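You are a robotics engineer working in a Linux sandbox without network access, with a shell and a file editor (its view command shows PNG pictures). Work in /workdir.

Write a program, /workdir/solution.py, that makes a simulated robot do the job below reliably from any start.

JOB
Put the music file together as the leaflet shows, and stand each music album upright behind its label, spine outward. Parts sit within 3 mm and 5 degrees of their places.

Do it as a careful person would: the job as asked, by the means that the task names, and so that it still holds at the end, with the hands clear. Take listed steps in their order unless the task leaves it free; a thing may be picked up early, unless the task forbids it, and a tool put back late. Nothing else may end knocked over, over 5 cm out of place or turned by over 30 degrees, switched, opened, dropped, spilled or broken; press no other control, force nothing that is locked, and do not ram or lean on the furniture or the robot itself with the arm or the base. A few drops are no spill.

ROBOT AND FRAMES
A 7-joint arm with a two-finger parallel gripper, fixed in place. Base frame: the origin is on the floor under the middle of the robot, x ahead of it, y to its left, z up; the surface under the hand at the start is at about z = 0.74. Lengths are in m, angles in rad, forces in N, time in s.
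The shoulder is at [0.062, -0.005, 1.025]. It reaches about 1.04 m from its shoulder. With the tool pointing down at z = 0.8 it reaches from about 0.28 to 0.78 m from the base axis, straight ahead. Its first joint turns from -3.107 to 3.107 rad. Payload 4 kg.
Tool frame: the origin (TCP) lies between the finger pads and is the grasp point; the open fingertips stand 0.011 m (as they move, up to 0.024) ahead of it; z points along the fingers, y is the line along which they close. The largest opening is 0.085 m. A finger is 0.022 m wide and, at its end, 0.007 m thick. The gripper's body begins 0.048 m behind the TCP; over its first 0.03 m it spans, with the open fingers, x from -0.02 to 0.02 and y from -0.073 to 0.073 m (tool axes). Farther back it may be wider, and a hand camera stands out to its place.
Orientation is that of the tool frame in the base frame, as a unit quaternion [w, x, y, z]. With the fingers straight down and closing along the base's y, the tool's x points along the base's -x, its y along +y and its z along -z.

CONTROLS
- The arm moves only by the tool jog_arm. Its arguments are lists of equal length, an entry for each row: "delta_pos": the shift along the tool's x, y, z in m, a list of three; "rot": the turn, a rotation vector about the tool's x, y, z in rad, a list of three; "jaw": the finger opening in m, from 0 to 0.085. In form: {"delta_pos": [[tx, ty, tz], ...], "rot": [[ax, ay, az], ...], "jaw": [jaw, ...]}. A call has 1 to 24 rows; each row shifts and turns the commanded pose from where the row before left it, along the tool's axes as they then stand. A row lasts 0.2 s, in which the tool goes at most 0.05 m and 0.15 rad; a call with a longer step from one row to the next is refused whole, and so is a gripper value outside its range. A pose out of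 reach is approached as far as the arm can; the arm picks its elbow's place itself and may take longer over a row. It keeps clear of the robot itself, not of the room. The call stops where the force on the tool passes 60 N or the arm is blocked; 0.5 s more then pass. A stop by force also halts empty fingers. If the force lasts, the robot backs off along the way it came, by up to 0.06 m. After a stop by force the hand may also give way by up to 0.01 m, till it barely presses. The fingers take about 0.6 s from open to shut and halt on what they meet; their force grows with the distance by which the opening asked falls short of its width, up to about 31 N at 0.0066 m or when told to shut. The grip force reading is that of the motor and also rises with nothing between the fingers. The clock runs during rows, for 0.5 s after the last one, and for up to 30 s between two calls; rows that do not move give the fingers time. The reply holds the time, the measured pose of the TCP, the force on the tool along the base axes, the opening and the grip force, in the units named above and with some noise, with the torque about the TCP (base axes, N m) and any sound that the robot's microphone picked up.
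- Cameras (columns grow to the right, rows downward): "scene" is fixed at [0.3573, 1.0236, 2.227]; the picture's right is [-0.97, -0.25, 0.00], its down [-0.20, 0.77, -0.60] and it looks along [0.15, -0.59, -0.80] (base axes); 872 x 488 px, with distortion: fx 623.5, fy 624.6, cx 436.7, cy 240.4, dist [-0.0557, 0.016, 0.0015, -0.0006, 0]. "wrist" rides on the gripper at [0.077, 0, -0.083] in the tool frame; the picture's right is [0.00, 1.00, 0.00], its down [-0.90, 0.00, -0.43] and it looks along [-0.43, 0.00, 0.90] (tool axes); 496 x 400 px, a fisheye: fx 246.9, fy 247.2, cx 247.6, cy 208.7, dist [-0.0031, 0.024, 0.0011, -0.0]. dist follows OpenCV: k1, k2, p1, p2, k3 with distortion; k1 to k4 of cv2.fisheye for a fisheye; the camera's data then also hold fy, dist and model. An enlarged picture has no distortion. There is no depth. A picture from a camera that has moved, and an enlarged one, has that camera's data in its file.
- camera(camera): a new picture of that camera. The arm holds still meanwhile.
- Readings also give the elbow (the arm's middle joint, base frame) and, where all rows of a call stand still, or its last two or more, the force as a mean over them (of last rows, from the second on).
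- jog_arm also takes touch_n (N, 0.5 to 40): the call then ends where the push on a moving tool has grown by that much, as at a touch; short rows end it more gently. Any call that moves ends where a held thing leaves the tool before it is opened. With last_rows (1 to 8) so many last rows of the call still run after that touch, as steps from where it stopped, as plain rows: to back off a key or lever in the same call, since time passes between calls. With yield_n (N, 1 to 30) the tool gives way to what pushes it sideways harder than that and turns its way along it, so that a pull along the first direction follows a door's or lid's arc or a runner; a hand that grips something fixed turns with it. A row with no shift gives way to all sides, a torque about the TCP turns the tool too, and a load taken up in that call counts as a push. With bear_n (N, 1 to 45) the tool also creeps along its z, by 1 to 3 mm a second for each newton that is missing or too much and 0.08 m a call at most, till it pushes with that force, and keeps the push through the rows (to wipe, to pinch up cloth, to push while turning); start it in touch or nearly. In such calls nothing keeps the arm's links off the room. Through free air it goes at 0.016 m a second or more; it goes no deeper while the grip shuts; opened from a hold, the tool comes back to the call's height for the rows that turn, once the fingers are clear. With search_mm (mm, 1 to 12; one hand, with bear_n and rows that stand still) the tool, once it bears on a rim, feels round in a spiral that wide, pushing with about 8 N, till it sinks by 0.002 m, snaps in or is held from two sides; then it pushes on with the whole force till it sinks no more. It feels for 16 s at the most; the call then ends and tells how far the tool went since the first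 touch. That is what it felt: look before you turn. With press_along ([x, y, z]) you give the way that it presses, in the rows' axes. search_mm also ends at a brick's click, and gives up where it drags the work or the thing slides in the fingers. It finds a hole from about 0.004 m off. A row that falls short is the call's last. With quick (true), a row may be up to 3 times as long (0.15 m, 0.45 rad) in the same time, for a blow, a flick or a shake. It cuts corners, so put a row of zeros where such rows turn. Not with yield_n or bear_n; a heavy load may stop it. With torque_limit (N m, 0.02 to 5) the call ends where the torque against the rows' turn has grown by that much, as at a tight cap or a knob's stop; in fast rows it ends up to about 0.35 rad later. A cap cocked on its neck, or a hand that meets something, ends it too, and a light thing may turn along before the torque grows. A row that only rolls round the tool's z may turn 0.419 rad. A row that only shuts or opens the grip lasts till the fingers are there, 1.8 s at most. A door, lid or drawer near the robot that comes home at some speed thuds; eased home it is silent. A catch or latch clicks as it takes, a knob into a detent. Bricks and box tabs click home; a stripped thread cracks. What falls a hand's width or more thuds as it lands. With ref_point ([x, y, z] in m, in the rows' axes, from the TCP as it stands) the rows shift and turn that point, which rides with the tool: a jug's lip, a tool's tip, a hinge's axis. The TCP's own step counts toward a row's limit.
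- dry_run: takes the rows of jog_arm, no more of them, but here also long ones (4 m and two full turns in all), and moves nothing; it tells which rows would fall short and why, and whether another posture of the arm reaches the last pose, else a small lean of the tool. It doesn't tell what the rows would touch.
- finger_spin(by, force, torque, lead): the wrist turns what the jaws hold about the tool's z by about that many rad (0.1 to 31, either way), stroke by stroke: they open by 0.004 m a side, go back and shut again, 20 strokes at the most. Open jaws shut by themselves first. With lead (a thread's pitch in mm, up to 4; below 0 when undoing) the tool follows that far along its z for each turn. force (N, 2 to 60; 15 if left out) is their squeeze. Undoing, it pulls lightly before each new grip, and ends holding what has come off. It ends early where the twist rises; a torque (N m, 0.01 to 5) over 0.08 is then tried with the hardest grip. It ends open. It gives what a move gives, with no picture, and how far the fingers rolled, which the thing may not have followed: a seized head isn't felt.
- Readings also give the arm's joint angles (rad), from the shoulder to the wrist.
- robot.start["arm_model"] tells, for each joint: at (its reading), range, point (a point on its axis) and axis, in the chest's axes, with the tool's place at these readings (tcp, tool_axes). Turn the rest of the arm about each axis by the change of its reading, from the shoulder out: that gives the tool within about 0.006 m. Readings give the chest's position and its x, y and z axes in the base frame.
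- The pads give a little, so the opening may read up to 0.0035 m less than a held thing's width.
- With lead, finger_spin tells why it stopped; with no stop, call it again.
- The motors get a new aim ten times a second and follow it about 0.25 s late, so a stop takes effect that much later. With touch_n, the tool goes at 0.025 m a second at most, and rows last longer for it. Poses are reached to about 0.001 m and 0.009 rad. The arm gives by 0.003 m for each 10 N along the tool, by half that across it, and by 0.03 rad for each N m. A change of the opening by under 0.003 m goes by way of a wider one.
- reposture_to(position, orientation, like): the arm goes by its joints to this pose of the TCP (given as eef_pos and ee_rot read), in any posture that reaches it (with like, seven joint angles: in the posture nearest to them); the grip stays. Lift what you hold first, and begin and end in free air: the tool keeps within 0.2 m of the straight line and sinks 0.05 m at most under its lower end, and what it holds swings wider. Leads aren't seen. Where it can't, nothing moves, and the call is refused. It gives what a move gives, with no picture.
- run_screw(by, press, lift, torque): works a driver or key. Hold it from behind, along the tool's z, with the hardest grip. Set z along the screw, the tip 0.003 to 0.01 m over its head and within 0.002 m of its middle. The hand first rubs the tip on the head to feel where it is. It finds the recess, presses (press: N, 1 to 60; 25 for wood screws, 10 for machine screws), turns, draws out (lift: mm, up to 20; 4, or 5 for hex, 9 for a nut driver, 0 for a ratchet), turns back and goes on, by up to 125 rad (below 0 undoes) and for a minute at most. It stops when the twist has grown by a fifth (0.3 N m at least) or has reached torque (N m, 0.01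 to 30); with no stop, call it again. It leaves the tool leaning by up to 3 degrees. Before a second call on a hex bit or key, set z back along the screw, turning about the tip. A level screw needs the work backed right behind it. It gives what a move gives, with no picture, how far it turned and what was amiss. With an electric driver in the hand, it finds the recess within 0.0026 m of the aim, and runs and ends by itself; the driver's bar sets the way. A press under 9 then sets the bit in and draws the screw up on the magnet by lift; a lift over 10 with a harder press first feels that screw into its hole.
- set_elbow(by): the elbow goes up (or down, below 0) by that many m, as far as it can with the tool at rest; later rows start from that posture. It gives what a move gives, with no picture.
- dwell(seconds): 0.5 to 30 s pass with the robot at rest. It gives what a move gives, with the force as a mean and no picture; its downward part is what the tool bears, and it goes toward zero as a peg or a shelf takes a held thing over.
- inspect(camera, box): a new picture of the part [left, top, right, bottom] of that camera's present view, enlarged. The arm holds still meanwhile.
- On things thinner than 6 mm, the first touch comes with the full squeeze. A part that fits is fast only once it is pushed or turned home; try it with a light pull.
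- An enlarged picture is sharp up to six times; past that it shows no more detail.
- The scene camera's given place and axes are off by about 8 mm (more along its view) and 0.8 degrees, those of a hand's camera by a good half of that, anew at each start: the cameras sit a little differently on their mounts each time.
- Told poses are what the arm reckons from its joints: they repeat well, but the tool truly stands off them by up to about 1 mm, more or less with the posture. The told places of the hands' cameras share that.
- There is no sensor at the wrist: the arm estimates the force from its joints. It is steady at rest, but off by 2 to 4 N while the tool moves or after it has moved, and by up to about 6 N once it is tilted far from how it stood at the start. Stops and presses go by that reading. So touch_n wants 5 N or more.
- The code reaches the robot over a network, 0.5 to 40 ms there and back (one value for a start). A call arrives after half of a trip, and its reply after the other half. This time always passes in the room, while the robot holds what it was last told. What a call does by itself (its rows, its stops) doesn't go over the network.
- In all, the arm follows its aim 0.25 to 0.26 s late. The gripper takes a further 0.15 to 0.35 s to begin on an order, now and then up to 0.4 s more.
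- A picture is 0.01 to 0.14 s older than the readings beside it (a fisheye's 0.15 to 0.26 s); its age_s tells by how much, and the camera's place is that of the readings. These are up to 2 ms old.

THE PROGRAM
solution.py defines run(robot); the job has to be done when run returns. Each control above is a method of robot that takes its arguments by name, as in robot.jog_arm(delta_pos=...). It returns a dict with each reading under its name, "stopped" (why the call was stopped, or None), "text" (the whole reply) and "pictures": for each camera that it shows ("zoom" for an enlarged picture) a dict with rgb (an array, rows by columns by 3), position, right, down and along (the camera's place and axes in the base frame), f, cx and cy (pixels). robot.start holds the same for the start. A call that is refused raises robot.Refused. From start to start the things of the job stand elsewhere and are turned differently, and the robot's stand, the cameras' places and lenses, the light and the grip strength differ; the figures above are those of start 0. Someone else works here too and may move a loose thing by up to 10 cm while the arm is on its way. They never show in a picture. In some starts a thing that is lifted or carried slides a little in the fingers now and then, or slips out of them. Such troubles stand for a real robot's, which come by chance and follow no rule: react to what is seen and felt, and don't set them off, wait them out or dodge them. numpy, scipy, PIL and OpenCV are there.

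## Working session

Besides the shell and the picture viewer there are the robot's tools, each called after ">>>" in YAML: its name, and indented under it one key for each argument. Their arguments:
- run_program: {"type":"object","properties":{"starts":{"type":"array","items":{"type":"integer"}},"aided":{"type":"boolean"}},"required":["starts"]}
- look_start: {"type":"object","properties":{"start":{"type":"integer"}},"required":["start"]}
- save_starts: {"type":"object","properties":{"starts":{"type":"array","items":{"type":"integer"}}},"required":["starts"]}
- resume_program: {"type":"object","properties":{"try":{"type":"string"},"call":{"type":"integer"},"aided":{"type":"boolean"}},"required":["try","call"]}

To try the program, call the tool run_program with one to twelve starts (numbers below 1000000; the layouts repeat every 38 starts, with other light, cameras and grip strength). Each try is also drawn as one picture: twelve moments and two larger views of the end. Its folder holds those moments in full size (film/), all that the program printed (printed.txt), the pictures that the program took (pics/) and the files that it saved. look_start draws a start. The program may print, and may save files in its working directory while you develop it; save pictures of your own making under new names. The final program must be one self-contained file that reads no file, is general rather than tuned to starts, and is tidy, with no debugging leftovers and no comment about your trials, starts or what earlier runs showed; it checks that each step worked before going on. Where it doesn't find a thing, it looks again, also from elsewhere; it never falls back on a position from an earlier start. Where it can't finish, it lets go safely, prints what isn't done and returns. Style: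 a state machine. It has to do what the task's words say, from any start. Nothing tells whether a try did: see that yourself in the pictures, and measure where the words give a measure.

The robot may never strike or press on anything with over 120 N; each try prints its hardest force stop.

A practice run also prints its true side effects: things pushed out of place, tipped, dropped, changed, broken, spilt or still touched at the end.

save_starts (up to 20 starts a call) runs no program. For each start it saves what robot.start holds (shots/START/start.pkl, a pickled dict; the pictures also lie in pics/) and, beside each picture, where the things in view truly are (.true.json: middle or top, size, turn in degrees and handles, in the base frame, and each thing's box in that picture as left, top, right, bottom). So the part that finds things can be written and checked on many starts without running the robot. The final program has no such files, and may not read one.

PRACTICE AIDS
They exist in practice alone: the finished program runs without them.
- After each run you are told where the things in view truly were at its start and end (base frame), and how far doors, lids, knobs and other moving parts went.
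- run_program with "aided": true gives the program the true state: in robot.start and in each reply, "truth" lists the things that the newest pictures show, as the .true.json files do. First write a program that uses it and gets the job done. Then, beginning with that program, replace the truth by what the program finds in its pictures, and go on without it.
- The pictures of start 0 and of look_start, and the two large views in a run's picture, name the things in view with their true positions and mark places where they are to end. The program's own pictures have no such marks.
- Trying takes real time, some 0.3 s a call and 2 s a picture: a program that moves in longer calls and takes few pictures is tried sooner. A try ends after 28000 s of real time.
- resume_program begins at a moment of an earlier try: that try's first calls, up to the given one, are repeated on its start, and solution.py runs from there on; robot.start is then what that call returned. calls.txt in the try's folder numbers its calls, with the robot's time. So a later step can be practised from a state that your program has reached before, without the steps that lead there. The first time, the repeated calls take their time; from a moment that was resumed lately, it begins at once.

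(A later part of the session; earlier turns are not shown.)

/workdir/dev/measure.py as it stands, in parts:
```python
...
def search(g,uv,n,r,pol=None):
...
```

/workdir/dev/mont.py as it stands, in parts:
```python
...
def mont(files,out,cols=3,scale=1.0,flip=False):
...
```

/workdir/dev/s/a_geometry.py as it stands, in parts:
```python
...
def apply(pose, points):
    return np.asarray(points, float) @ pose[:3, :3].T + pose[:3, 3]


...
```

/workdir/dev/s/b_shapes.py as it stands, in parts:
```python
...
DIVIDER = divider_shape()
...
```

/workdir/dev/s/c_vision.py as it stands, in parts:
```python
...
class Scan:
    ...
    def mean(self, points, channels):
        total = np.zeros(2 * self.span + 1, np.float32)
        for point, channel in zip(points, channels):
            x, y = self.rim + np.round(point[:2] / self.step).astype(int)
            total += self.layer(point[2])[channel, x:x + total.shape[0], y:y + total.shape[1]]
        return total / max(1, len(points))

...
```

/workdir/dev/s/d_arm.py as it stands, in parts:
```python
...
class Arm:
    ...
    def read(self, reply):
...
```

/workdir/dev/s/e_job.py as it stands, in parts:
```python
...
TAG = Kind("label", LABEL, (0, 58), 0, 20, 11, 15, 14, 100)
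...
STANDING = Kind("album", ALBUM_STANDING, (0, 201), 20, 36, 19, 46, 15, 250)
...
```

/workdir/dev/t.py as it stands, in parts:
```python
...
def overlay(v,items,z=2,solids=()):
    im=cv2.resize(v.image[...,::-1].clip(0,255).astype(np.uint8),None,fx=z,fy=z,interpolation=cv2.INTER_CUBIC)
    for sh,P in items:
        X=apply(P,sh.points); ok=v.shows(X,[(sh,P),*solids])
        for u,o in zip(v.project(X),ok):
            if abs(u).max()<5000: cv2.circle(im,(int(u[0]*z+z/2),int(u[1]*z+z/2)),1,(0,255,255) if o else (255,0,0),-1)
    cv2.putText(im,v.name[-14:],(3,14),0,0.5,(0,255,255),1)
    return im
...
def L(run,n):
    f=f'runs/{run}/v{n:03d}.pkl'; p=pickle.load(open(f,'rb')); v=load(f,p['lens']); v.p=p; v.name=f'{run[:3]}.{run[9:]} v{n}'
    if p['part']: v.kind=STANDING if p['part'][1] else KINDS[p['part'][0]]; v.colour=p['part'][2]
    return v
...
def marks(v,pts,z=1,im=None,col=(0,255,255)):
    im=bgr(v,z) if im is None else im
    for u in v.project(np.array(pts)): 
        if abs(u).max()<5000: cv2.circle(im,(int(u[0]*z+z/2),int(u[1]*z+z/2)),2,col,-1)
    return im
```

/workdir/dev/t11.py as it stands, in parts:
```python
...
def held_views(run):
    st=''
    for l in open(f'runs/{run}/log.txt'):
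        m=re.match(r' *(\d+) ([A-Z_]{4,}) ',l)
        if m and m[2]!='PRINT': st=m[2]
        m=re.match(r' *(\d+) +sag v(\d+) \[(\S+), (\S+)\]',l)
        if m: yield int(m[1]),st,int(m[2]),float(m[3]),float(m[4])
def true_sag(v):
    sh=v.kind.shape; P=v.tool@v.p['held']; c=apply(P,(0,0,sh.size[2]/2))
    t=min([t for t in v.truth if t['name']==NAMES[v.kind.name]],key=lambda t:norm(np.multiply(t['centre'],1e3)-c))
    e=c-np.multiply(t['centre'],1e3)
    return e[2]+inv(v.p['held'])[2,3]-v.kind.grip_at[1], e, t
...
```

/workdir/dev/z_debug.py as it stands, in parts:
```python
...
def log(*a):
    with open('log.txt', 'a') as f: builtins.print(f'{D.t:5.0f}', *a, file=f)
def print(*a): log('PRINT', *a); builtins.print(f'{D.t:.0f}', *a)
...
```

```bash
cd /workdir; cat > dev/t12.py <<'E'
exec(open('/workdir/dev/t11.py').read().split("if __name__")[0])
import collections
rows=[]
for s in (4,5,7,9,14,19,31,40,41,42,43,44):
    run=f'018_start{s}'; first=True; last=None
    for t,st,n,sag,cl in held_views(run):
        v=L(run,n); ts,e,tt=true_sag(v); key=(v.kind,v.colour,tuple(v.p['part'][3][:2,3].round(1)))
        if s==41 and t>130: continue
        ref=key!=last and v.kind is not TAG; last=key
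        rows.append((run,n,t,st,v.kind.name+('S' if v.kind is STANDING else ''),v.colour,ref,sag,cl,e))
pickle.dump(rows,open('dev/held018.pk','wb'))
by=collections.defaultdict(list)
for r in rows:
    d=r[7]-r[9][2]; by[r[4],r[6]].append(d)
    if (abs(d)>5 or r[8]<0.15) and not (r[0][9:] in('9','43') and r[2]>600): print(r[0][9:],*r[1:9],r[9].round(1))
for k,d in by.items(): print(k,len(d),np.percentile(d,[5,25,50,75,95]).round(1))
E
python3 dev/t12.py
```

```text
4 23 121 GRASP mirror panel copper True 6.2 0.49 [ 0.7  0.8 -0.7]
4 24 123 GRASP mirror panel copper False 6.0 0.55 [ 1.1  0.2 -0.5]
4 26 128 CARRY mirror panel copper False 5.0 0.66 [-0.8 -1.1 -0.7]
4 28 129 INSERT mirror panel copper False 8.2 0.34 [-1.1 -0.9  0.9]
4 132 714 STAND_UP albumS red True 15.2 0.02 [0.1 0.6 2.2]
4 133 721 PUT_BACK albumS red False 9.8 0.02 [0.7 0.6 6.5]
4 134 724 PUT_BACK albumS red False 22.4 0.02 [0.9 0.5 6.3]
4 135 727 PUT_BACK albumS red False 4.8 0.02 [0.9 0.8 6.3]
4 136 732 PUT_BACK albumS red False 33.6 0.02 [1.  0.8 6.3]
4 137 735 PUT_BACK albumS red False 0.2 0.02 [1.2 0.7 6.2]
5 23 120 GRASP mirror panel copper True 6.0 0.48 [ 0.2 -0.1 -0.8]
5 24 122 GRASP mirror panel copper False 5.8 0.64 [ 0.3 -0.6 -0.3]
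5 26 126 CARRY mirror panel copper False 5.0 0.71 [ 0.  -0.4 -0.8]
5 28 128 INSERT mirror panel copper False 7.6 0.24 [-0.6 -0.7  0.1]
5 34 180 GRASP divider pink False 4.0 0.4 [ 0.4 -0.6 -1.2]
5 36 184 CARRY divider pink False 5.0 0.58 [ 0.  -0.2 -0.9]
5 43 231 GRASP divider pink True 6.6 0.24 [ 0.1 -0.2 -0. ]
5 44 232 GRASP divider pink False 6.2 0.32 [ 0.2 -0.5 -0.6]
5 46 237 CARRY divider pink False 7.0 0.78 [ 0.6  0.2 -0.2]
5 48 238 INSERT divider pink False 5.2 0.68 [ 0.2  0.7 -0.8]
5 53 284 GRASP divider pink True 5.8 0.26 [-0.3 -0.1  0.1]
5 54 286 GRASP divider pink False 5.8 0.36 [ 0.6  0.2 -0.8]
5 56 290 CARRY divider pink False 6.0 0.74 [ 0.6  1.  -0.2]
5 63 338 GRASP divider pink True 12.8 0.31 [ 2.6 -0.1 -0.2]
5 64 340 GRASP divider pink False 12.8 0.35 [ 2.  -0.3 -1. ]
5 66 343 CARRY divider pink False 8.48 0.51 [ 1.5  0.9 -8.4]
5 126 649 STAND_UP albumS yellow True 3.2 0.02 [-5.   0.2  1.8]
5 127 657 PUT_BACK albumS yellow False 32.0 0.01 [-4.9  0.   1.9]
5 128 660 PUT_BACK albumS yellow False 1.2 0.01 [-4.9 -0.1  1.9]
5 129 662 PUT_BACK albumS yellow False 1.6 0.01 [-4.8  0.2  1.9]
5 130 666 PUT_BACK albumS yellow False 0.4 0.02 [-4.7  0.1  1.9]
5 131 669 PUT_BACK albumS yellow False 6.6 0.01 [-4.7  0.2  1.9]
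5 144 774 STAND_UP albumS red True 2.4 0.02 [-0.3  0.4  0.8]
5 145 781 PUT_BACK albumS red False 19.0 0.01 [ 0.5 -0.1  0.7]
5 146 785 PUT_BACK albumS red False 0.8 0.01 [-0.4  0.5  0.4]
5 147 788 PUT_BACK albumS red False 0.4 0.01 [-0.2 -0.1  0.5]
5 148 792 PUT_BACK albumS red False 0.8 0.01 [-0.  -0.1  1.2]
5 149 795 PUT_BACK albumS red False 19.8 0.01 [-0.   0.6  1.2]
7 33 178 GRASP divider pink True 6.2 0.29 [ 2.7 -1.  -0.3]
7 34 180 GRASP divider pink False 6.2 0.39 [ 2.3 -0.2 -0.6]
7 36 184 CARRY divider pink False 6.2 0.27 [ 2.5 -0.2 -0.7]
7 38 185 INSERT divider pink False 4.6 0.44 [ 2.  -0.3 -0.6]
7 43 231 GRASP divider pink True 5.0 0.29 [ 1.5 -1.2 -0.2]
7 44 233 GRASP divider pink False 5.2 0.37 [ 2.  -0.5 -1. ]
7 46 237 CARRY divider pink False 5.0 0.75 [ 2.4 -0.9 -1.3]
7 66 343 GRASP divider pink False 4.8 0.39 [ 1.8 -0.2 -0.5]
9 119 587 GRASP album yellow True 9.8 0.01 [1.8 0.1 0.1]
9 120 590 GRASP album yellow False 13.6 0.03 [ 1.5 -0.3  0.3]
14 149 840 CARRY albumS green False 2.6 0.1 [-0.1  0.  -0.8]
19 23 123 GRASP mirror panel copper True 5.8 0.33 [ 2.4 -0.3  0.2]
19 24 125 GRASP mirror panel copper False 5.8 0.48 [ 2.5 -0.7 -0.1]
19 26 130 CARRY mirror panel copper False 13.2 0.61 [0.5 1.1 6.4]
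19 28 131 INSERT mirror panel copper False 7.6 0.7 [ 0.8  1.5 -1.2]
19 33 181 GRASP divider pink True 7.0 0.23 [ 2.6  0.1 -0.3]
19 34 183 GRASP divider pink False 7.0 0.43 [2.1 0.1 0.3]
19 36 187 CARRY divider pink False 7.0 0.65 [ 2.4 -0.5 -0.4]
19 43 235 GRASP divider pink True 8.6 0.25 [ 2.9 -0.6  0.5]
19 44 237 GRASP divider pink False 8.4 0.26 [ 3.   0.3 -0.4]
19 46 241 CARRY divider pink False 0.43 0.7 [ 3.1  0.  -8.5]
19 48 243 INSERT divider pink False 0.0 0.67 [ 3.8  0.6 -8.2]
19 49 254 INSERT divider pink False 0.0 0.64 [ 4.2  0.4 -8.3]
19 54 292 GRASP divider pink True 8.8 0.29 [ 2.8 -0.6  0.5]
19 55 294 GRASP divider pink False 9.0 0.3 [ 3.2 -0.6 -0.1]
19 57 298 CARRY divider pink False 0.23 0.7 [ 3.4 -0.  -9. ]
19 59 300 INSERT divider pink False 0.0 0.69 [ 4.3  0.5 -9.3]
19 60 321 INSERT divider pink False -3.8 0.58 [  8.2   0.5 -13.4]
19 61 324 INSERT divider pink False 0.6 0.74 [  9.4   0.1 -11.4]
19 62 327 INSERT divider pink False -0.4 0.67 [  9.2  -0.2 -12.1]
19 63 331 INSERT divider pink False 0.6 0.72 [  9.6   0.3 -11.4]
19 64 335 INSERT divider pink False -0.2 0.74 [  9.6   0.3 -12.3]
19 65 355 PUT_BACK divider pink False 0.2 0.39 [  9.4  -0.7 -12.4]
19 68 371 GRASP divider pink True 6.0 0.4 [2.4 0.8 0.6]
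19 69 373 GRASP divider pink False 5.8 0.38 [ 1.9 -0.3 -0.3]
19 71 377 CARRY divider pink False 6.0 0.71 [ 2.6 -0.6  0.4]
19 106 560 GRASP label blue False 6.4 0.19 [ 1.5  1.2 24. ]
40 23 123 GRASP mirror panel copper True 8.8 0.44 [ 1.9 -0.9 -0.6]
40 24 125 GRASP mirror panel copper False 9.0 0.48 [ 2.3 -0.5 -1. ]
40 26 130 CARRY mirror panel copper False -1.0 0.72 [-0.1  1.9 -9.7]
40 28 131 INSERT mirror panel copper False 0.2 0.49 [-0.3  1.1 -8.5]
40 166 976 GRASP album blue True 4.6 0.7 [ 0.4 -0.9 -0.6]
40 167 979 GRASP album blue False 4.8 0.9 [ 0.3 -0.  -0.8]
42 23 122 GRASP mirror panel copper True 5.6 0.4 [ 1.7 -0.4 -0.4]
42 24 124 GRASP mirror panel copper False 5.6 0.59 [ 1.7 -0.3 -0.1]
42 28 131 INSERT mirror panel copper False 7.2 0.3 [ 0.3 -1.6  0.9]
42 166 971 CARRY albumS purple False -6.4 0.06 [-0.3 -0.9  5.9]
42 173 1007 CARRY albumS purple False -7.0 0.04 [-0.4  0.2 -0.5]
42 179 1043 CARRY albumS purple False -6.4 0.05 [ 0.4  0.3 -0.4]
42 185 1078 CARRY albumS purple False -7.26 0.05 [-0.9  0.2 -1.2]
42 191 1114 CARRY albumS purple False -7.0 0.08 [ 0.  -0.6 -0.5]
42 204 1210 CARRY albumS blue False -6.6 0.18 [-0.7  0.3 -0.2]
43 105 523 INSERT label green False 28.6 0.17 [0.5 0.4 0.8]
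43 119 585 GRASP album yellow True 10.4 0.03 [-0.9  0.4  0.1]
43 120 588 GRASP album yellow False 20.8 0.02 [-0.4 -0.2  0.2]
('mirror panel', True) 12 [-1.3  1.1  2.   6.2  8. ]
('mirror panel', False) 34 [-2.2  0.5  1.8  6.3  8.7]
('divider', True) 46 [-0.9 -0.1  0.6  3.6  7.9]
('divider', False) 147 [-0.2  0.6  1.3  4.4  9.5]
('label', False) 167 [-1.8 -0.8  0.5  1.   1.8]
('album', True) 61 [-0.9  0.5  1.8 10.3 14.1]
('album', False) 61 [-1.3  0.6  1.9 13.  20.6]
('albumS', True) 48 [-1.7 -0.5  0.1  1.7  2.2]
('albumS', False) 108 [-6.  -0.9  0.3  1.9  4.3]
```

```bash
cd /workdir; grep -E "measure v(41|42|52|53|21|22) " runs/018_start19/log.txt | cut -c1-130; grep -E "measure v(41|42|61|62|21|22) " runs/018_start5/log.txt | cut -c1-130; cat > dev/t7.py <<'E'
exec(open('/workdir/dev/t.py').read())
ims=[]
for r,n in (('018_start19',41),('018_start19',42),('018_start5',61),('018_start5',62)):
    v=L(r,n); P=L(r,n+1).p['part'][3]; im=overlay(v,[(DIVIDER,P)],z=1); ims.append(cv2.resize(im,(372,372),interpolation=cv2.INTER_AREA))
for r,n in (('018_start9',120),('018_start43',120),('018_start42',173),('018_start42',204),('018_start43',105),('018_start4',132),('018_start19',106),('018_start14',149)):
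    v=L(r,n); P=v.tool@v.p['held']
    ims.append(marks(v,apply(P,[np.add(e,(0,s*(v.kind.shape.size[1]/2+2),0)) for e,_ in v.kind.shape.ends for s in (-1,1)]),0.75))
mont(ims,'pics/a.png',4,1.0)
E
python3 dev/t7.py
```

```text
  117    measure v21 scan 0.44 fit [1.0] [536.  386.6 753.2  -0.4] err [ 1.  -1.4  0.2] tyaw 0.0 tilt 1
  118    measure v22 scan 0.52 fit [0.98] [536.4 386.2 753.2  -0.5] err [ 1.4 -1.8  0.2] tyaw 0.0 tilt 1
  230    measure v41 scan 0.72 fit [0.96] [536.1 306.8 753.2  -0.5] err [ 1.1 -1.2  0.7] tyaw -90.0 tilt 2
  231    measure v42 scan 0.61 fit [0.88] [537.4 306.3 753.2  -0.5] err [ 2.4 -1.7  0.7] tyaw -90.0 tilt 2
  286    measure v52 scan 0.71 fit [0.94] [535.8 265.8 753.2  -0.7] err [ 0.8 -1.2  0.7] tyaw -90.0 tilt 1
  288    measure v53 scan 0.59 fit [0.92] [537.4 265.6 753.2  -0.7] err [ 2.4 -1.4  0.7] tyaw -90.0 tilt 1
  113    measure v21 scan 0.42 fit [0.61] [584.1 239.1 752.4  -2. ] err [-0.9  1.1 -0.6] tyaw 0.0 tilt 1
  114    measure v22 scan 0.39 fit [0.74] [585.  238.5 752.4  -1.9] err [ 0.   0.5 -0.6] tyaw 0.0 tilt 1
  225    measure v41 scan 0.74 fit [1.0] [583.7 159.5 752.4  -0.5] err [-1.3 -0.5 -0.1] tyaw -90.0 tilt 0
  226    measure v42 scan 0.69 fit [0.98] [584.8 159.9 752.4  -0.5] err [-0.2 -0.1 -0.1] tyaw -90.0 tilt 0
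  332    measure v61 scan 0.77 fit [1.0] [583.9  79.7 752.4  -0.5] err [-0.1 -0.3 -0.1] tyaw -91.0 tilt 0
  334    measure v62 scan 0.62 fit [0.9] [586.2  79.9 752.4  -0.5] err [ 2.2 -0.1 -0.1] tyaw -91.0 tilt 0
```

View /workdir/pics/a.png

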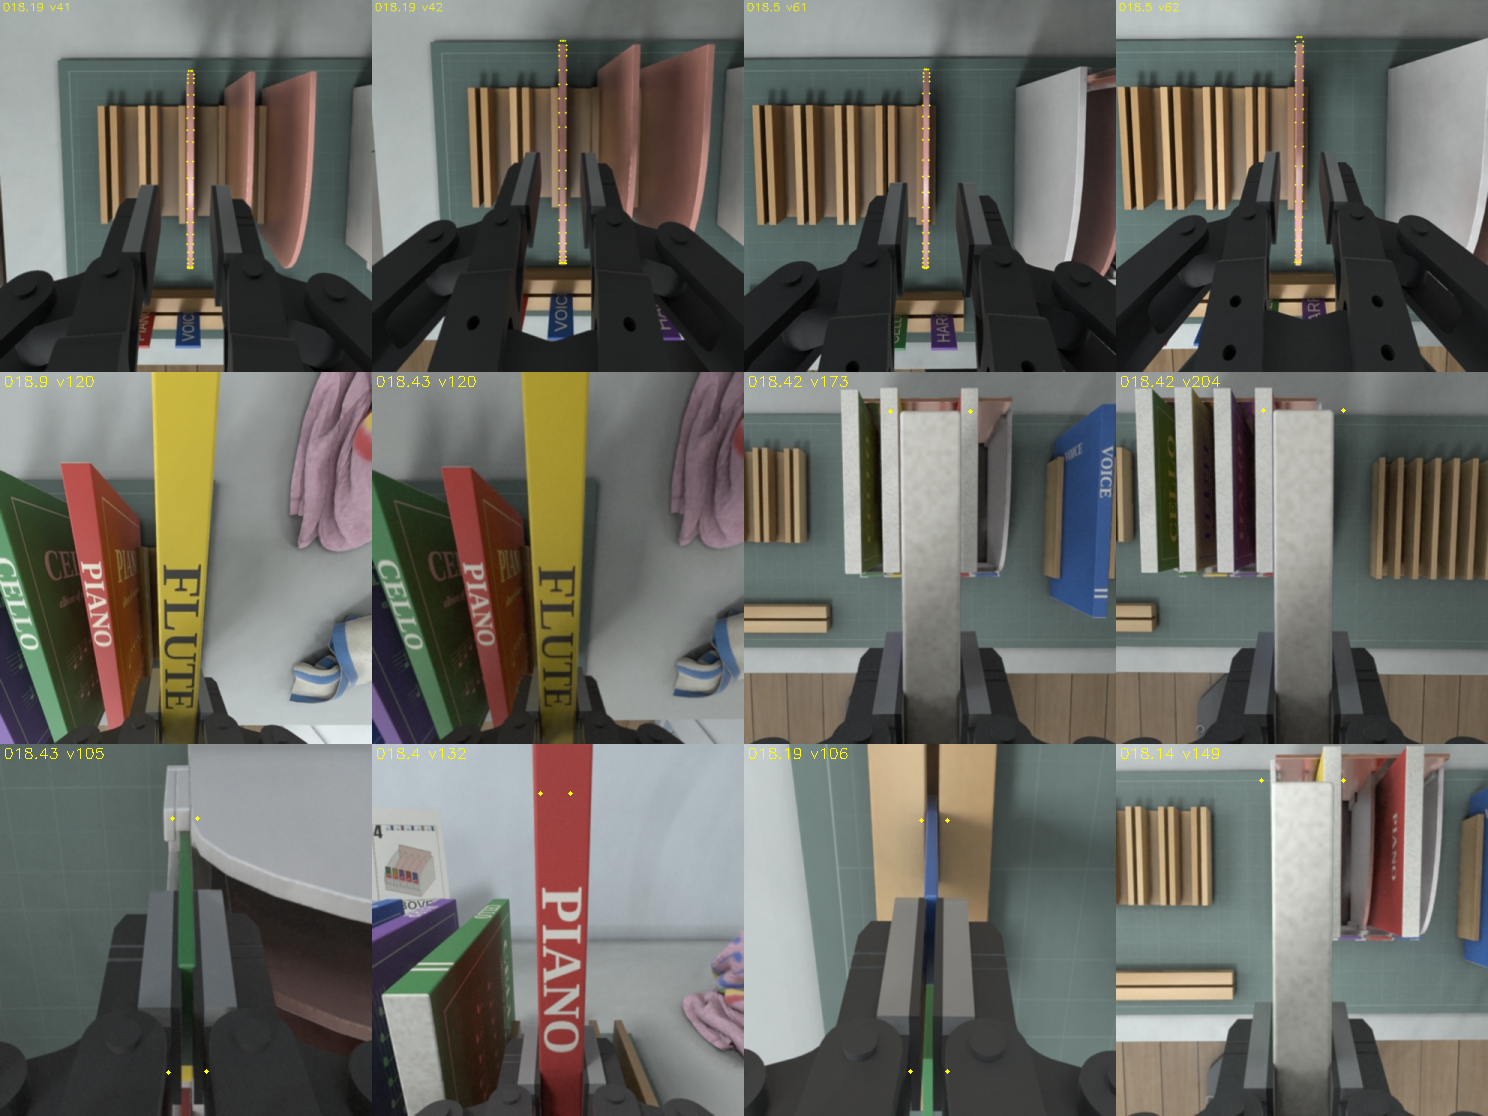

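```bash
cd /workdir; cat > dev/t13.py <<'E'
import re,numpy as np
np.set_printoptions(precision=1,suppress=True,linewidth=200)
def err(l): return np.array(re.search(r'err \[([^\]]*)\]',l)[1].split(),float)
A=[]
for s in (4,5,7,9,14,19,31,40,42,43,44):
    ms=[];rows=[];st=''
    for l in open(f'runs/018_start{s}/log.txt'):
        m=re.match(r' *(\d+) ([A-Z_]{4,}) ([a-z ]*)',l)
        if m and m[2]!='PRINT':
            st=m[2];part=m[3].strip()
            if st=='LOCATE': ms=[];sag=None;h=None
        if 'divider' not in (part if st else ''): continue
        if ' measure ' in l: ms.append(err(l)[0])
        if ' sag ' in l and sag is None: sag=float(re.search(r'\[(\S+),',l)[1])
        if ' hold ' in l and h is None: h=err(l)[0]
        if ' file ' in l and st=='INSERT': f=err(l)[0]
        if ' hold ' in l and st=='INSERT' and ms: rows.append((ms[0],ms[1],h,sag,f,err(l)[0])); ms=[]
    r=np.array(rows); hov=r[:,5]-r[:,4]
    a=np.c_[hov-r[:,1]+r[:,0],hov,hov-r[:,3]/3.1]; A.append(a)
    print(s,'first',a[:,0],'second',a[:,1],'ref',a[:,2],'file',r[:,4].mean().round(1))
A=np.concatenate(A); print(A.mean(0),A.std(0),(A[:,0]/2+A[:,2]/2).std())
E
python3 dev/t13.py; grep -h -B1 -A1 "lower" runs/018_start{4,5}/log.txt | grep -E "lower" | awk '{print $1,$3}' | tr '\n' ';'; echo; grep -E "STOP|lower" runs/018_start4/log.txt | sed -n '1,4p;15,24p' | cut -c1-150 | sed 's/the force on the tool changed by as much as was asked/touch/'
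```

```text
4 first [2.5 0.8 2.1 0.1] second [2.1 1.3 1.3 0.2] ref [2.4 1.6 1.8 0.7] file -1.2
5 first [2.4 1.2 1.7 1.5] second [3.4 2.3 2.3 0.9] ref [2.  0.2 0.4 0.8] file -2.7
7 first [1.7 2.5 0.3 0.8] second [2.9 3.2 1.2 1.3] ref [ 0.9  1.6 -0.  -0.1] file -0.3
9 first [0.6 0.4 0.7 1.1] second [0.5 0.2 0.5 0.9] ref [0.1 0.1 0.4 0.4] file 0.0
14 first [1.4 1.8 2.1 0.6] second [1.2 1.6 1.9 0.5] ref [1.  1.3 1.4 0.2] file -1.4
19 first [1.1 3.  2.3 0.5 2.1] second [2.2 4.3 3.9 1.4 0.8] ref [-0.1  1.5  1.1 -0.5  0.3] file -0.4
31 first [0.9 2.2 1.3 0.9] second [0.7 2.1 2.  0.5] ref [1.2 1.9 1.4 0.5] file -1.5
40 first [1.6 0.6 1.2 2.2] second [1.6 0.5 1.2 1.2] ref [1.5 0.4 0.8 1.5] file -0.7
42 first [1.1 1.3 1.3 0.5] second [1.4 1.5 1.5 0.6] ref [1.3 1.2 1.4 0.6] file -0.5
43 first [2.1 0.7 1.2 2.2] second [3.2 0.6 0.8 2.3] ref [2.2 0.7 0.7 2.1] file -1.4
44 first [1.5 1.5 0.9 0.7] second [2.3 2.4 2.2 1.2] ref [1.9 1.9 1.6 1. ] file -1.9
[1.4 1.6 1. ] [0.7 1.  0.7] 0.6423623535438107
160 -0.4;216 -1.9;270 -0.7;323 -0.9;376 -2.6;617 -0.3;663 -1.8;714 7.3;740 54.3;786 -1.7;837 -0.5;882 -1.7;933 -0.3;978 -0.8;1029 -0.6;1072 -0.7;158 -1.4;213 1.5;266 1.7;320 1.3;360 -7.9;407 0.1;649 4.4;674 53.0;722 -1.1;774 4.7;799 54.3;846 0.2;898 -1.0;942 0.9;993 -1.7;1027 -0.6;1057 6.4;1108 -1.9;1153 -0.7;
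  160    STOP jog_arm stopped in row 13: touch F [0.2, -1.2, 0.4]
  160    lower -0.4 F [ 0.2 -1.2  0.4]
  216    STOP jog_arm stopped in row 13: touch F [-1.1, -1.0, 0.2]
  216    lower -1.9 F [-1.1 -1.   0.2]
  714    lower 7.3 F [-3.5 -1.3  1. ]
  740    STOP jog_arm stopped in row 1: touch F [-4.3, -1.4, 1.8]
  740    lower 54.3 F [-4.3 -1.4  1.8]
  786    STOP jog_arm stopped in row 13: touch F [-0.5, -0.8, -2.5]
  786    lower -1.7 F [-0.5 -0.8 -2.5]
  837    STOP jog_arm stopped in row 11: touch F [-2.0, -1.4, 1.4]
  837    lower -0.5 F [-2.  -1.4  1.4]
  882    STOP jog_arm stopped in row 12: touch F [-1.2, 1.0, -2.3]
  882    lower -1.7 F [-1.2  1.  -2.3]
  933    STOP jog_arm stopped in row 11: touch F [-2.1, -0.8, 1.0]
```

```bash
cd /workdir; grep -E "verify.*album|REVIEW| file v" runs/018_start7/log.txt | tail -8 | cut -c1-200; grep END runs/018_start7/log.txt | grep album; echo; cat runs/018_start*/log.txt | grep "verify" | python3 -c "
import sys,re,numpy as np,collections
np.set_printoptions(precision=1,suppress=True,linewidth=200)
D=collections.defaultdict(list)
for l in sys.stdin:
    k=re.search(r'verify \w+ (\w+)',l)[1]; sc=float(re.search(r'scan (\S+)',l)[1]); a=re.findall(r'\[([^\]]*)\]',l)
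    D[k].append(np.r_[sc*10,float(a[0].split(',')[-1])*10,np.array(a[1].split(),float)[:3],np.array(a[2].split(),float),float(l.split()[-1])])
for k,v in D.items(): v=np.array(v); print(k,len(v),'min',v.min(0),'max',v.max(0))
"; cat runs/018_start*/log.txt | grep -E " file v" | python3 -c "
import sys,re,numpy as np
np.set_printoptions(precision=2,suppress=True,linewidth=200)
R=[]
for l in sys.stdin:
    a=re.findall(r'\[([^\]]*)\]',l)
    if len(a)==3: R.append(np.r_[float(a[0].split(',')[-1]),len(a[0].split(',')),np.array(a[2].split(),float)])
print(np.percentile(R,[0,1,5,50,95,99,100],0))"; grep -h " cal " runs/018_start*/log.txt | cut -c10-125
```

```text
 1040    verify blue album v178 scan 0.68 fit [0.97] [-1.2 -0.8 -1.1  0.   0.4 -0.2] True err [-0.6 -0.4 -0.5] tyaw -90.0 tilt 0
 1040 REVIEW  [-0.1  0.  -0.2  2.   0.2  0.5 -0.3] 
 1043    file v180 scan None fit [0.7] [673.1  49.1 747.5  -0.1] err [ 0.1 -0.9 -0. ] tyaw -90.0 tilt 0
 1043    verify purple album v180 scan 0.61 fit [1.0] [ 0.1 -1.1 -0.6  0.   0.1 -0.1] True err [-0.1 -1.  -0.1] tyaw -90.0 tilt 0
 1043    verify yellow album v180 scan 0.61 fit [1.0] [-0.4  0.7 -0.7  0.   0.1  0.2] True err [ 0.3 -1.2 -0.3] tyaw -90.0 tilt 0
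 1043    verify red album v180 scan 0.61 fit [1.0] [ 0.1 -0.6 -0.5  0.   0.1  0.1] True err [-0.2 -0.5 -0. ] tyaw -90.0 tilt 0
 1043    verify green album v180 scan 0.64 fit [0.92] [-12.8  -1.7  -0.8   0.    0.3   0.2] False err [-11.7  -0.6  -0.3] tyaw -90.0 tilt 0
 1043    verify blue album v180 scan 0.61 fit [0.88] [-12.8  -0.5  -0.6   0.    0.   -0.1] False err [-13.3  -0.4  -0.1] tyaw -90.0 tilt 0
 1124 END music album [0.674, 0.112, 0.864] -90.0 0
 1124 END music album [0.674, 0.083, 0.864] -90.0 0
 1124 END music album [0.675, 0.049, 0.864] -90.0 0
 1124 END music album [0.676, 0.017, 0.864] -90.0 0
 1124 END music album [0.675, -0.015, 0.864] -90.0 0

mirror 11 min [ 3.9  8.3 -0.8 -0.7 -1.2 -1.3 -1.  -1.   0. ] max [ 4.8  9.6  0.6  0.6 -0.2  0.8  0.6 -0.4  0. ]
divider 44 min [ 4.1  7.7 -0.4 -0.6 -1.8 -1.7 -1.3 -2.4  0. ] max [ 5.9 10.   2.1  0.6  0.7  1.7  0.9  1.3  0. ]
label 54 min [ 1.3  8.7 -1.3 -0.8 -0.5 -2.2 -2.2 -1.5  0. ] max [ 2.5 10.   1.1  1.2  1.9  1.2  1.6  2.4  2. ]
album 80 min [  5.6   8.8 -12.8  -2.2  -2.  -13.3  -1.3  -2.5   0. ] max [ 7.7 10.   1.4  1.4 -0.1  0.5  1.6  0.7  0. ]
[[ 0.55  1.   -3.2  -1.6  -2.6 ]
 [ 0.62  1.   -2.4  -1.3  -2.  ]
 [ 0.65  1.   -2.   -1.1  -1.7 ]
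 [ 0.8   1.   -0.5  -0.2  -0.7 ]
 [ 0.92  1.    0.6   1.    0.3 ]
 [ 0.99  1.    0.9   1.47  0.7 ]
 [ 1.    1.    1.1   1.6   1.2 ]]
cal [-3.19, -4.24, -0.07, -0.53, 0.01, 0.11, -0.51] [ 673.4 -100.   746.6    0. ] 0.96 err [-0.6  0.  -0.9] tyaw -90
cal [2.6, -0.03, 8.38, -0.18, -0.04, -0.38, -0.53] [524.1  50.  747.2  -0.1] 0.95 err [ 0.1  0.  -0.3] tyaw -90.0 ti
cal [-2.86, 2.22, 1.39, -0.04, 0.39, -0.26, -0.47] [623.2 100.3 746.9  -0. ] 0.96 err [-0.8  0.3 -0.6] tyaw -90.0 ti
cal [-2.6, 0.81, -7.3, -0.57, 0.12, 0.36, -0.53] [673.2 -49.3 746.2  -0. ] 0.95 err [-0.8  0.7 -1.3] tyaw -90.0 tilt
cal [-2.28, 0.86, -2.45, -0.39, 0.15, -0.21, -0.5] [573.6  49.5 746.5  -0.1] 0.95 err [-0.4 -0.5 -1. ] tyaw -90.0 ti
cal [-0.55, -2.52, 9.07, -0.15, 0.15, -0.03, -0.46] [574.6 100.2 746.2  -0. ] 0.95 err [ 0.6  0.2 -1.3] tyaw -90.0 t
cal [-0.26, -1.66, 3.16, -0.03, -0.0, 0.15, -0.47] [673.9 -50.1 746.8  -0.1] 0.95 err [-0.1 -0.1 -0.7] tyaw -90.0 ti
cal [-0.51, 2.38, 12.35, 0.24, 0.08, 0.43, -0.51] [ 573.5 -100.4  747.    -0.2] 0.94 err [-0.5 -0.4 -0.5] tyaw -90.0
cal [-1.32, 1.65, 8.13, -0.16, -0.12, -0.03, -0.52] [622.9  49.1 747.4  -0.1] 0.96 err [-1.1 -0.9 -0.1] tyaw -90.0 t
cal [-2.69, 2.47, 0.4, 0.68, 0.13, -0.01, -0.5] [572.4 -99.3 746.4   0. ] 0.96 err [-1.6  0.7 -1.1] tyaw -90.0 tilt 
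cal [3.77, 3.37, 4.96, -0.32, 0.17, 0.06, -0.5] [674.2  49.2 746.5  -0.1] 0.95 err [ 0.2 -0.8 -1. ] tyaw -90.0 tilt 
cal [-2.55, 4.16, 13.33, 0.04, -0.03, -0.01, -0.43] [524.6 -50.1 747.1  -0.1] 0.95 err [ 0.6 -0.1 -0.4] tyaw -90.0 t
```

```bash
cd /workdir; awk '$1>=684 && $1<=765' runs/018_start4/log.txt | grep -v " sag " | cut -c1-190 | sed 's/the force on the tool changed by as much as was asked/touch/'; awk '$1>=640 && $1<=676' runs/018_start5/log.txt | grep -v " sag " | cut -c1-190 | sed 's/the force on the tool changed by as much as was asked/touch/'; for s in 4 5 7 14 31 40 42 44; do echo -n "$s: "; grep -A3 "feel 55" runs/018_start$s/log.txt | grep lower | awk '{printf "%s ", $3}'; echo; done; grep -h "feel 55" runs/018_start{7,14,40}/log.txt | cut -c10-
```

```text
  684    hold v131 scan None fit [1.0] grip [ -0.1  -0.2 140.6] err [-1.  -0.  -0.4] tyaw -90.0 tilt 90
  684 STAND_UP red album [-0.6  1.1 -0.   0.4 -0.   1.6  0.6] 
  710    feel 55 -1.5 -1.8 -1.5 -1.7 -2.5 -2.4 -1.5
  714    STOP jog_arm stopped in row 6: touch F [-3.5, -1.3, 1.0]
  714    lower 7.3 F [-3.5 -1.3  1. ]
  714    hold v132 scan None fit None grip [-66.6  -0.2 104.9] err [0.6 0.3 2.5] tyaw -90.0 tilt 3
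  714 PRINT stand_up (red album): it does not go all the way down
  714    REACT v132 scan None fit None -> PUT_BACK
  714 PUT_BACK red album [-1.1  1.2 -0.   1.9  1.1 -1.6  0. ] 
  721    hold v133 scan None fit None grip [-66.6  -0.2 104.9] err [-0.1  0.8  3.2] tyaw -90.0 tilt 8
  724    hold v134 scan None fit None grip [-66.6  -0.2 104.9] err [-0.1  0.8  3.2] tyaw -90.0 tilt 8
  727    hold v135 scan None fit None grip [-66.6  -0.2 104.9] err [-0.1  0.8  3.2] tyaw -90.0 tilt 8
  732    hold v136 scan None fit None grip [-66.6  -0.2 104.9] err [-0.1  0.8  0.2] tyaw -90.0 tilt 8
  735    hold v137 scan None fit None grip [-66.6  -0.2 104.9] err [-0.1  0.8  0.2] tyaw -90.0 tilt 8
  738    feel 55 4.3 8.9 BEAR@52 9.0 BEAR@52 8.8 BEAR@52 7.5 11.4 BEAR@49 12.0 BEAR@49 12.0 BEAR@49
  738 PRINT put_back (red album): it does not go into its slot
  738    REACT v137 scan None fit None -> PUT_BACK
  738 PUT_BACK red album [-1.1  1.1 -0.1  1.9  1.1 -1.5 -0.1] 
  740    STOP jog_arm stopped in row 1: touch F [-4.3, -1.4, 1.8]
  740    lower 54.3 F [-4.3 -1.4  1.8]
  741 WITHDRAW red album [-1.1  1.1 -0.1  1.9  1.1 -1.5 -0.1] 
  757 LOCATE red album [-0.6  0.4  0.   1.  -0.   1.4 -0. ] 
  761    measure v138 scan 0.91 fit [0.98] [ 634.9 -359.5  752.2   -0.1] err [-0.1  0.5 -0.8] tyaw -90.0 tilt 0
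  762    measure v139 scan 0.59 fit [1.0] [ 634.7 -359.5  752.2   -0.1] err [-0.3  0.5 -0.8] tyaw -90.0 tilt 0
  762 GRASP red album [-0.7  0.7 -0.   1.  -0.2  1.1  0.7] 
  645    feel 55 -2.9 -2.0 -2.2 -1.3 -1.9 -1.8 -1.8
  649    STOP jog_arm stopped in row 9: touch F [2.6, 0.2, -1.4]
  649    lower 4.4 F [ 2.6  0.2 -1.4]
  649    hold v126 scan None fit None grip [-60.6  -0.2 105.2] err [-5.5 -0.2  1.8] tyaw -90.0 tilt 2
  649 PRINT stand_up (yellow album): it does not go all the way down
  649    REACT v126 scan None fit None -> PUT_BACK
  649 PUT_BACK yellow album [-1.4  1.2 -0.   1.7  1.4 -1.5 -0.2] 
  657    hold v127 scan None fit None grip [-60.6  -0.2 105.2] err [-5.8 -0.2  1.4] tyaw -89.0 tilt 4
  660    hold v128 scan None fit None grip [-60.6  -0.2 105.2] err [-5.8 -0.2  1.4] tyaw -89.0 tilt 4
  662    hold v129 scan None fit None grip [-60.6  -0.2 105.2] err [-5.8 -0.2  1.4] tyaw -89.0 tilt 4
  666    hold v130 scan None fit None grip [-60.6  -0.2 105.2] err [-5.8 -0.2  1.4] tyaw -89.0 tilt 4
  669    hold v131 scan None fit None grip [-60.6  -0.2 105.2] err [-5.8 -0.2  1.4] tyaw -89.0 tilt 4
  673    feel 55 -1.4 4.5 BEAR@52 3.9 BEAR@52 4.0 BEAR@52 3.1 BEAR@52 3.9 BEAR@52 3.9 BEAR@52
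  673 PRINT put_back (yellow album): it does not go into its slot
  673    REACT v131 scan None fit None -> PUT_BACK
  673 PUT_BACK yellow album [-1.3  1.1 -0.   1.7  1.3 -1.5 -0.3] 
  674    STOP jog_arm stopped in row 1: touch F [3.0, 1.4, 1.2]
  674    lower 53.0 F [3.  1.4 1.2]
  676 WITHDRAW yellow album [-1.3  1.1 -0.   1.7  1.3 -1.5 -0.3] 
4: -0.3 7.3 -0.5 -0.3 -0.6 
5: 4.4 4.7 -1.0 -1.7 -1.9 
7: 0.0 -0.8 0.2 -1.2 0.1 
14: -0.4 -1.2 -0.1 2.2 -0.9 
31: -0.4 -1.2 -1.3 -1.2 -0.9 
40: -0.3 -0.0 0.0 -1.5 0.9 
42: 0.2 0.2 1.3 -0.4 6.4 -0.4 -0.5 -0.8 -1.6 
44: -0.2 -1.7 -1.8 -0.6 -1.3 
feel 55 -3.7 -4.5 -3.1 -2.3 -3.3 -3.0 -3.8
feel 55 -3.3 -3.5 -4.1 -4.4 -2.8 -2.8 -3.5
feel 55 -4.4 -3.3 -2.6 -2.6 -2.9 -3.6 -5.1
feel 55 -3.1 -3.1 -3.5 -3.1 -4.2 -4.5 -3.9
feel 55 -3.7 -1.2 -2.7 -4.4 -4.1 -3.9 -4.0
feel 55 -8.2 -8.4 -8.3 -9.2 -9.4 -8.5 -8.3
feel 55 -8.0 -8.4 -9.1 -9.2 -9.7 -9.4 -8.9
feel 55 -8.0 -8.0 -8.2 -8.6 -8.7 -8.4 -8.4
feel 55 -8.6 -8.2 -9.0 -8.4 -7.7 -8.6 -9.9
feel 55 -7.8 -7.9 -7.9 -8.8 -8.4 -8.5 -8.5
feel 55 -4.2 -3.4 -4.7 -4.5 -4.1 -3.9 -3.8
feel 55 -3.3 -3.4 -3.2 -2.9 -2.9 -3.5 -4.4
feel 55 -4.0 -4.0 -4.0 -3.9 -3.5 -3.6 -3.5
feel 55 -4.3 -4.4 -3.8 -3.4 -4.3 -4.5 -4.1
feel 55 -3.1 -2.7 -2.6 -2.7 -2.8 -2.9 -2.8
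```

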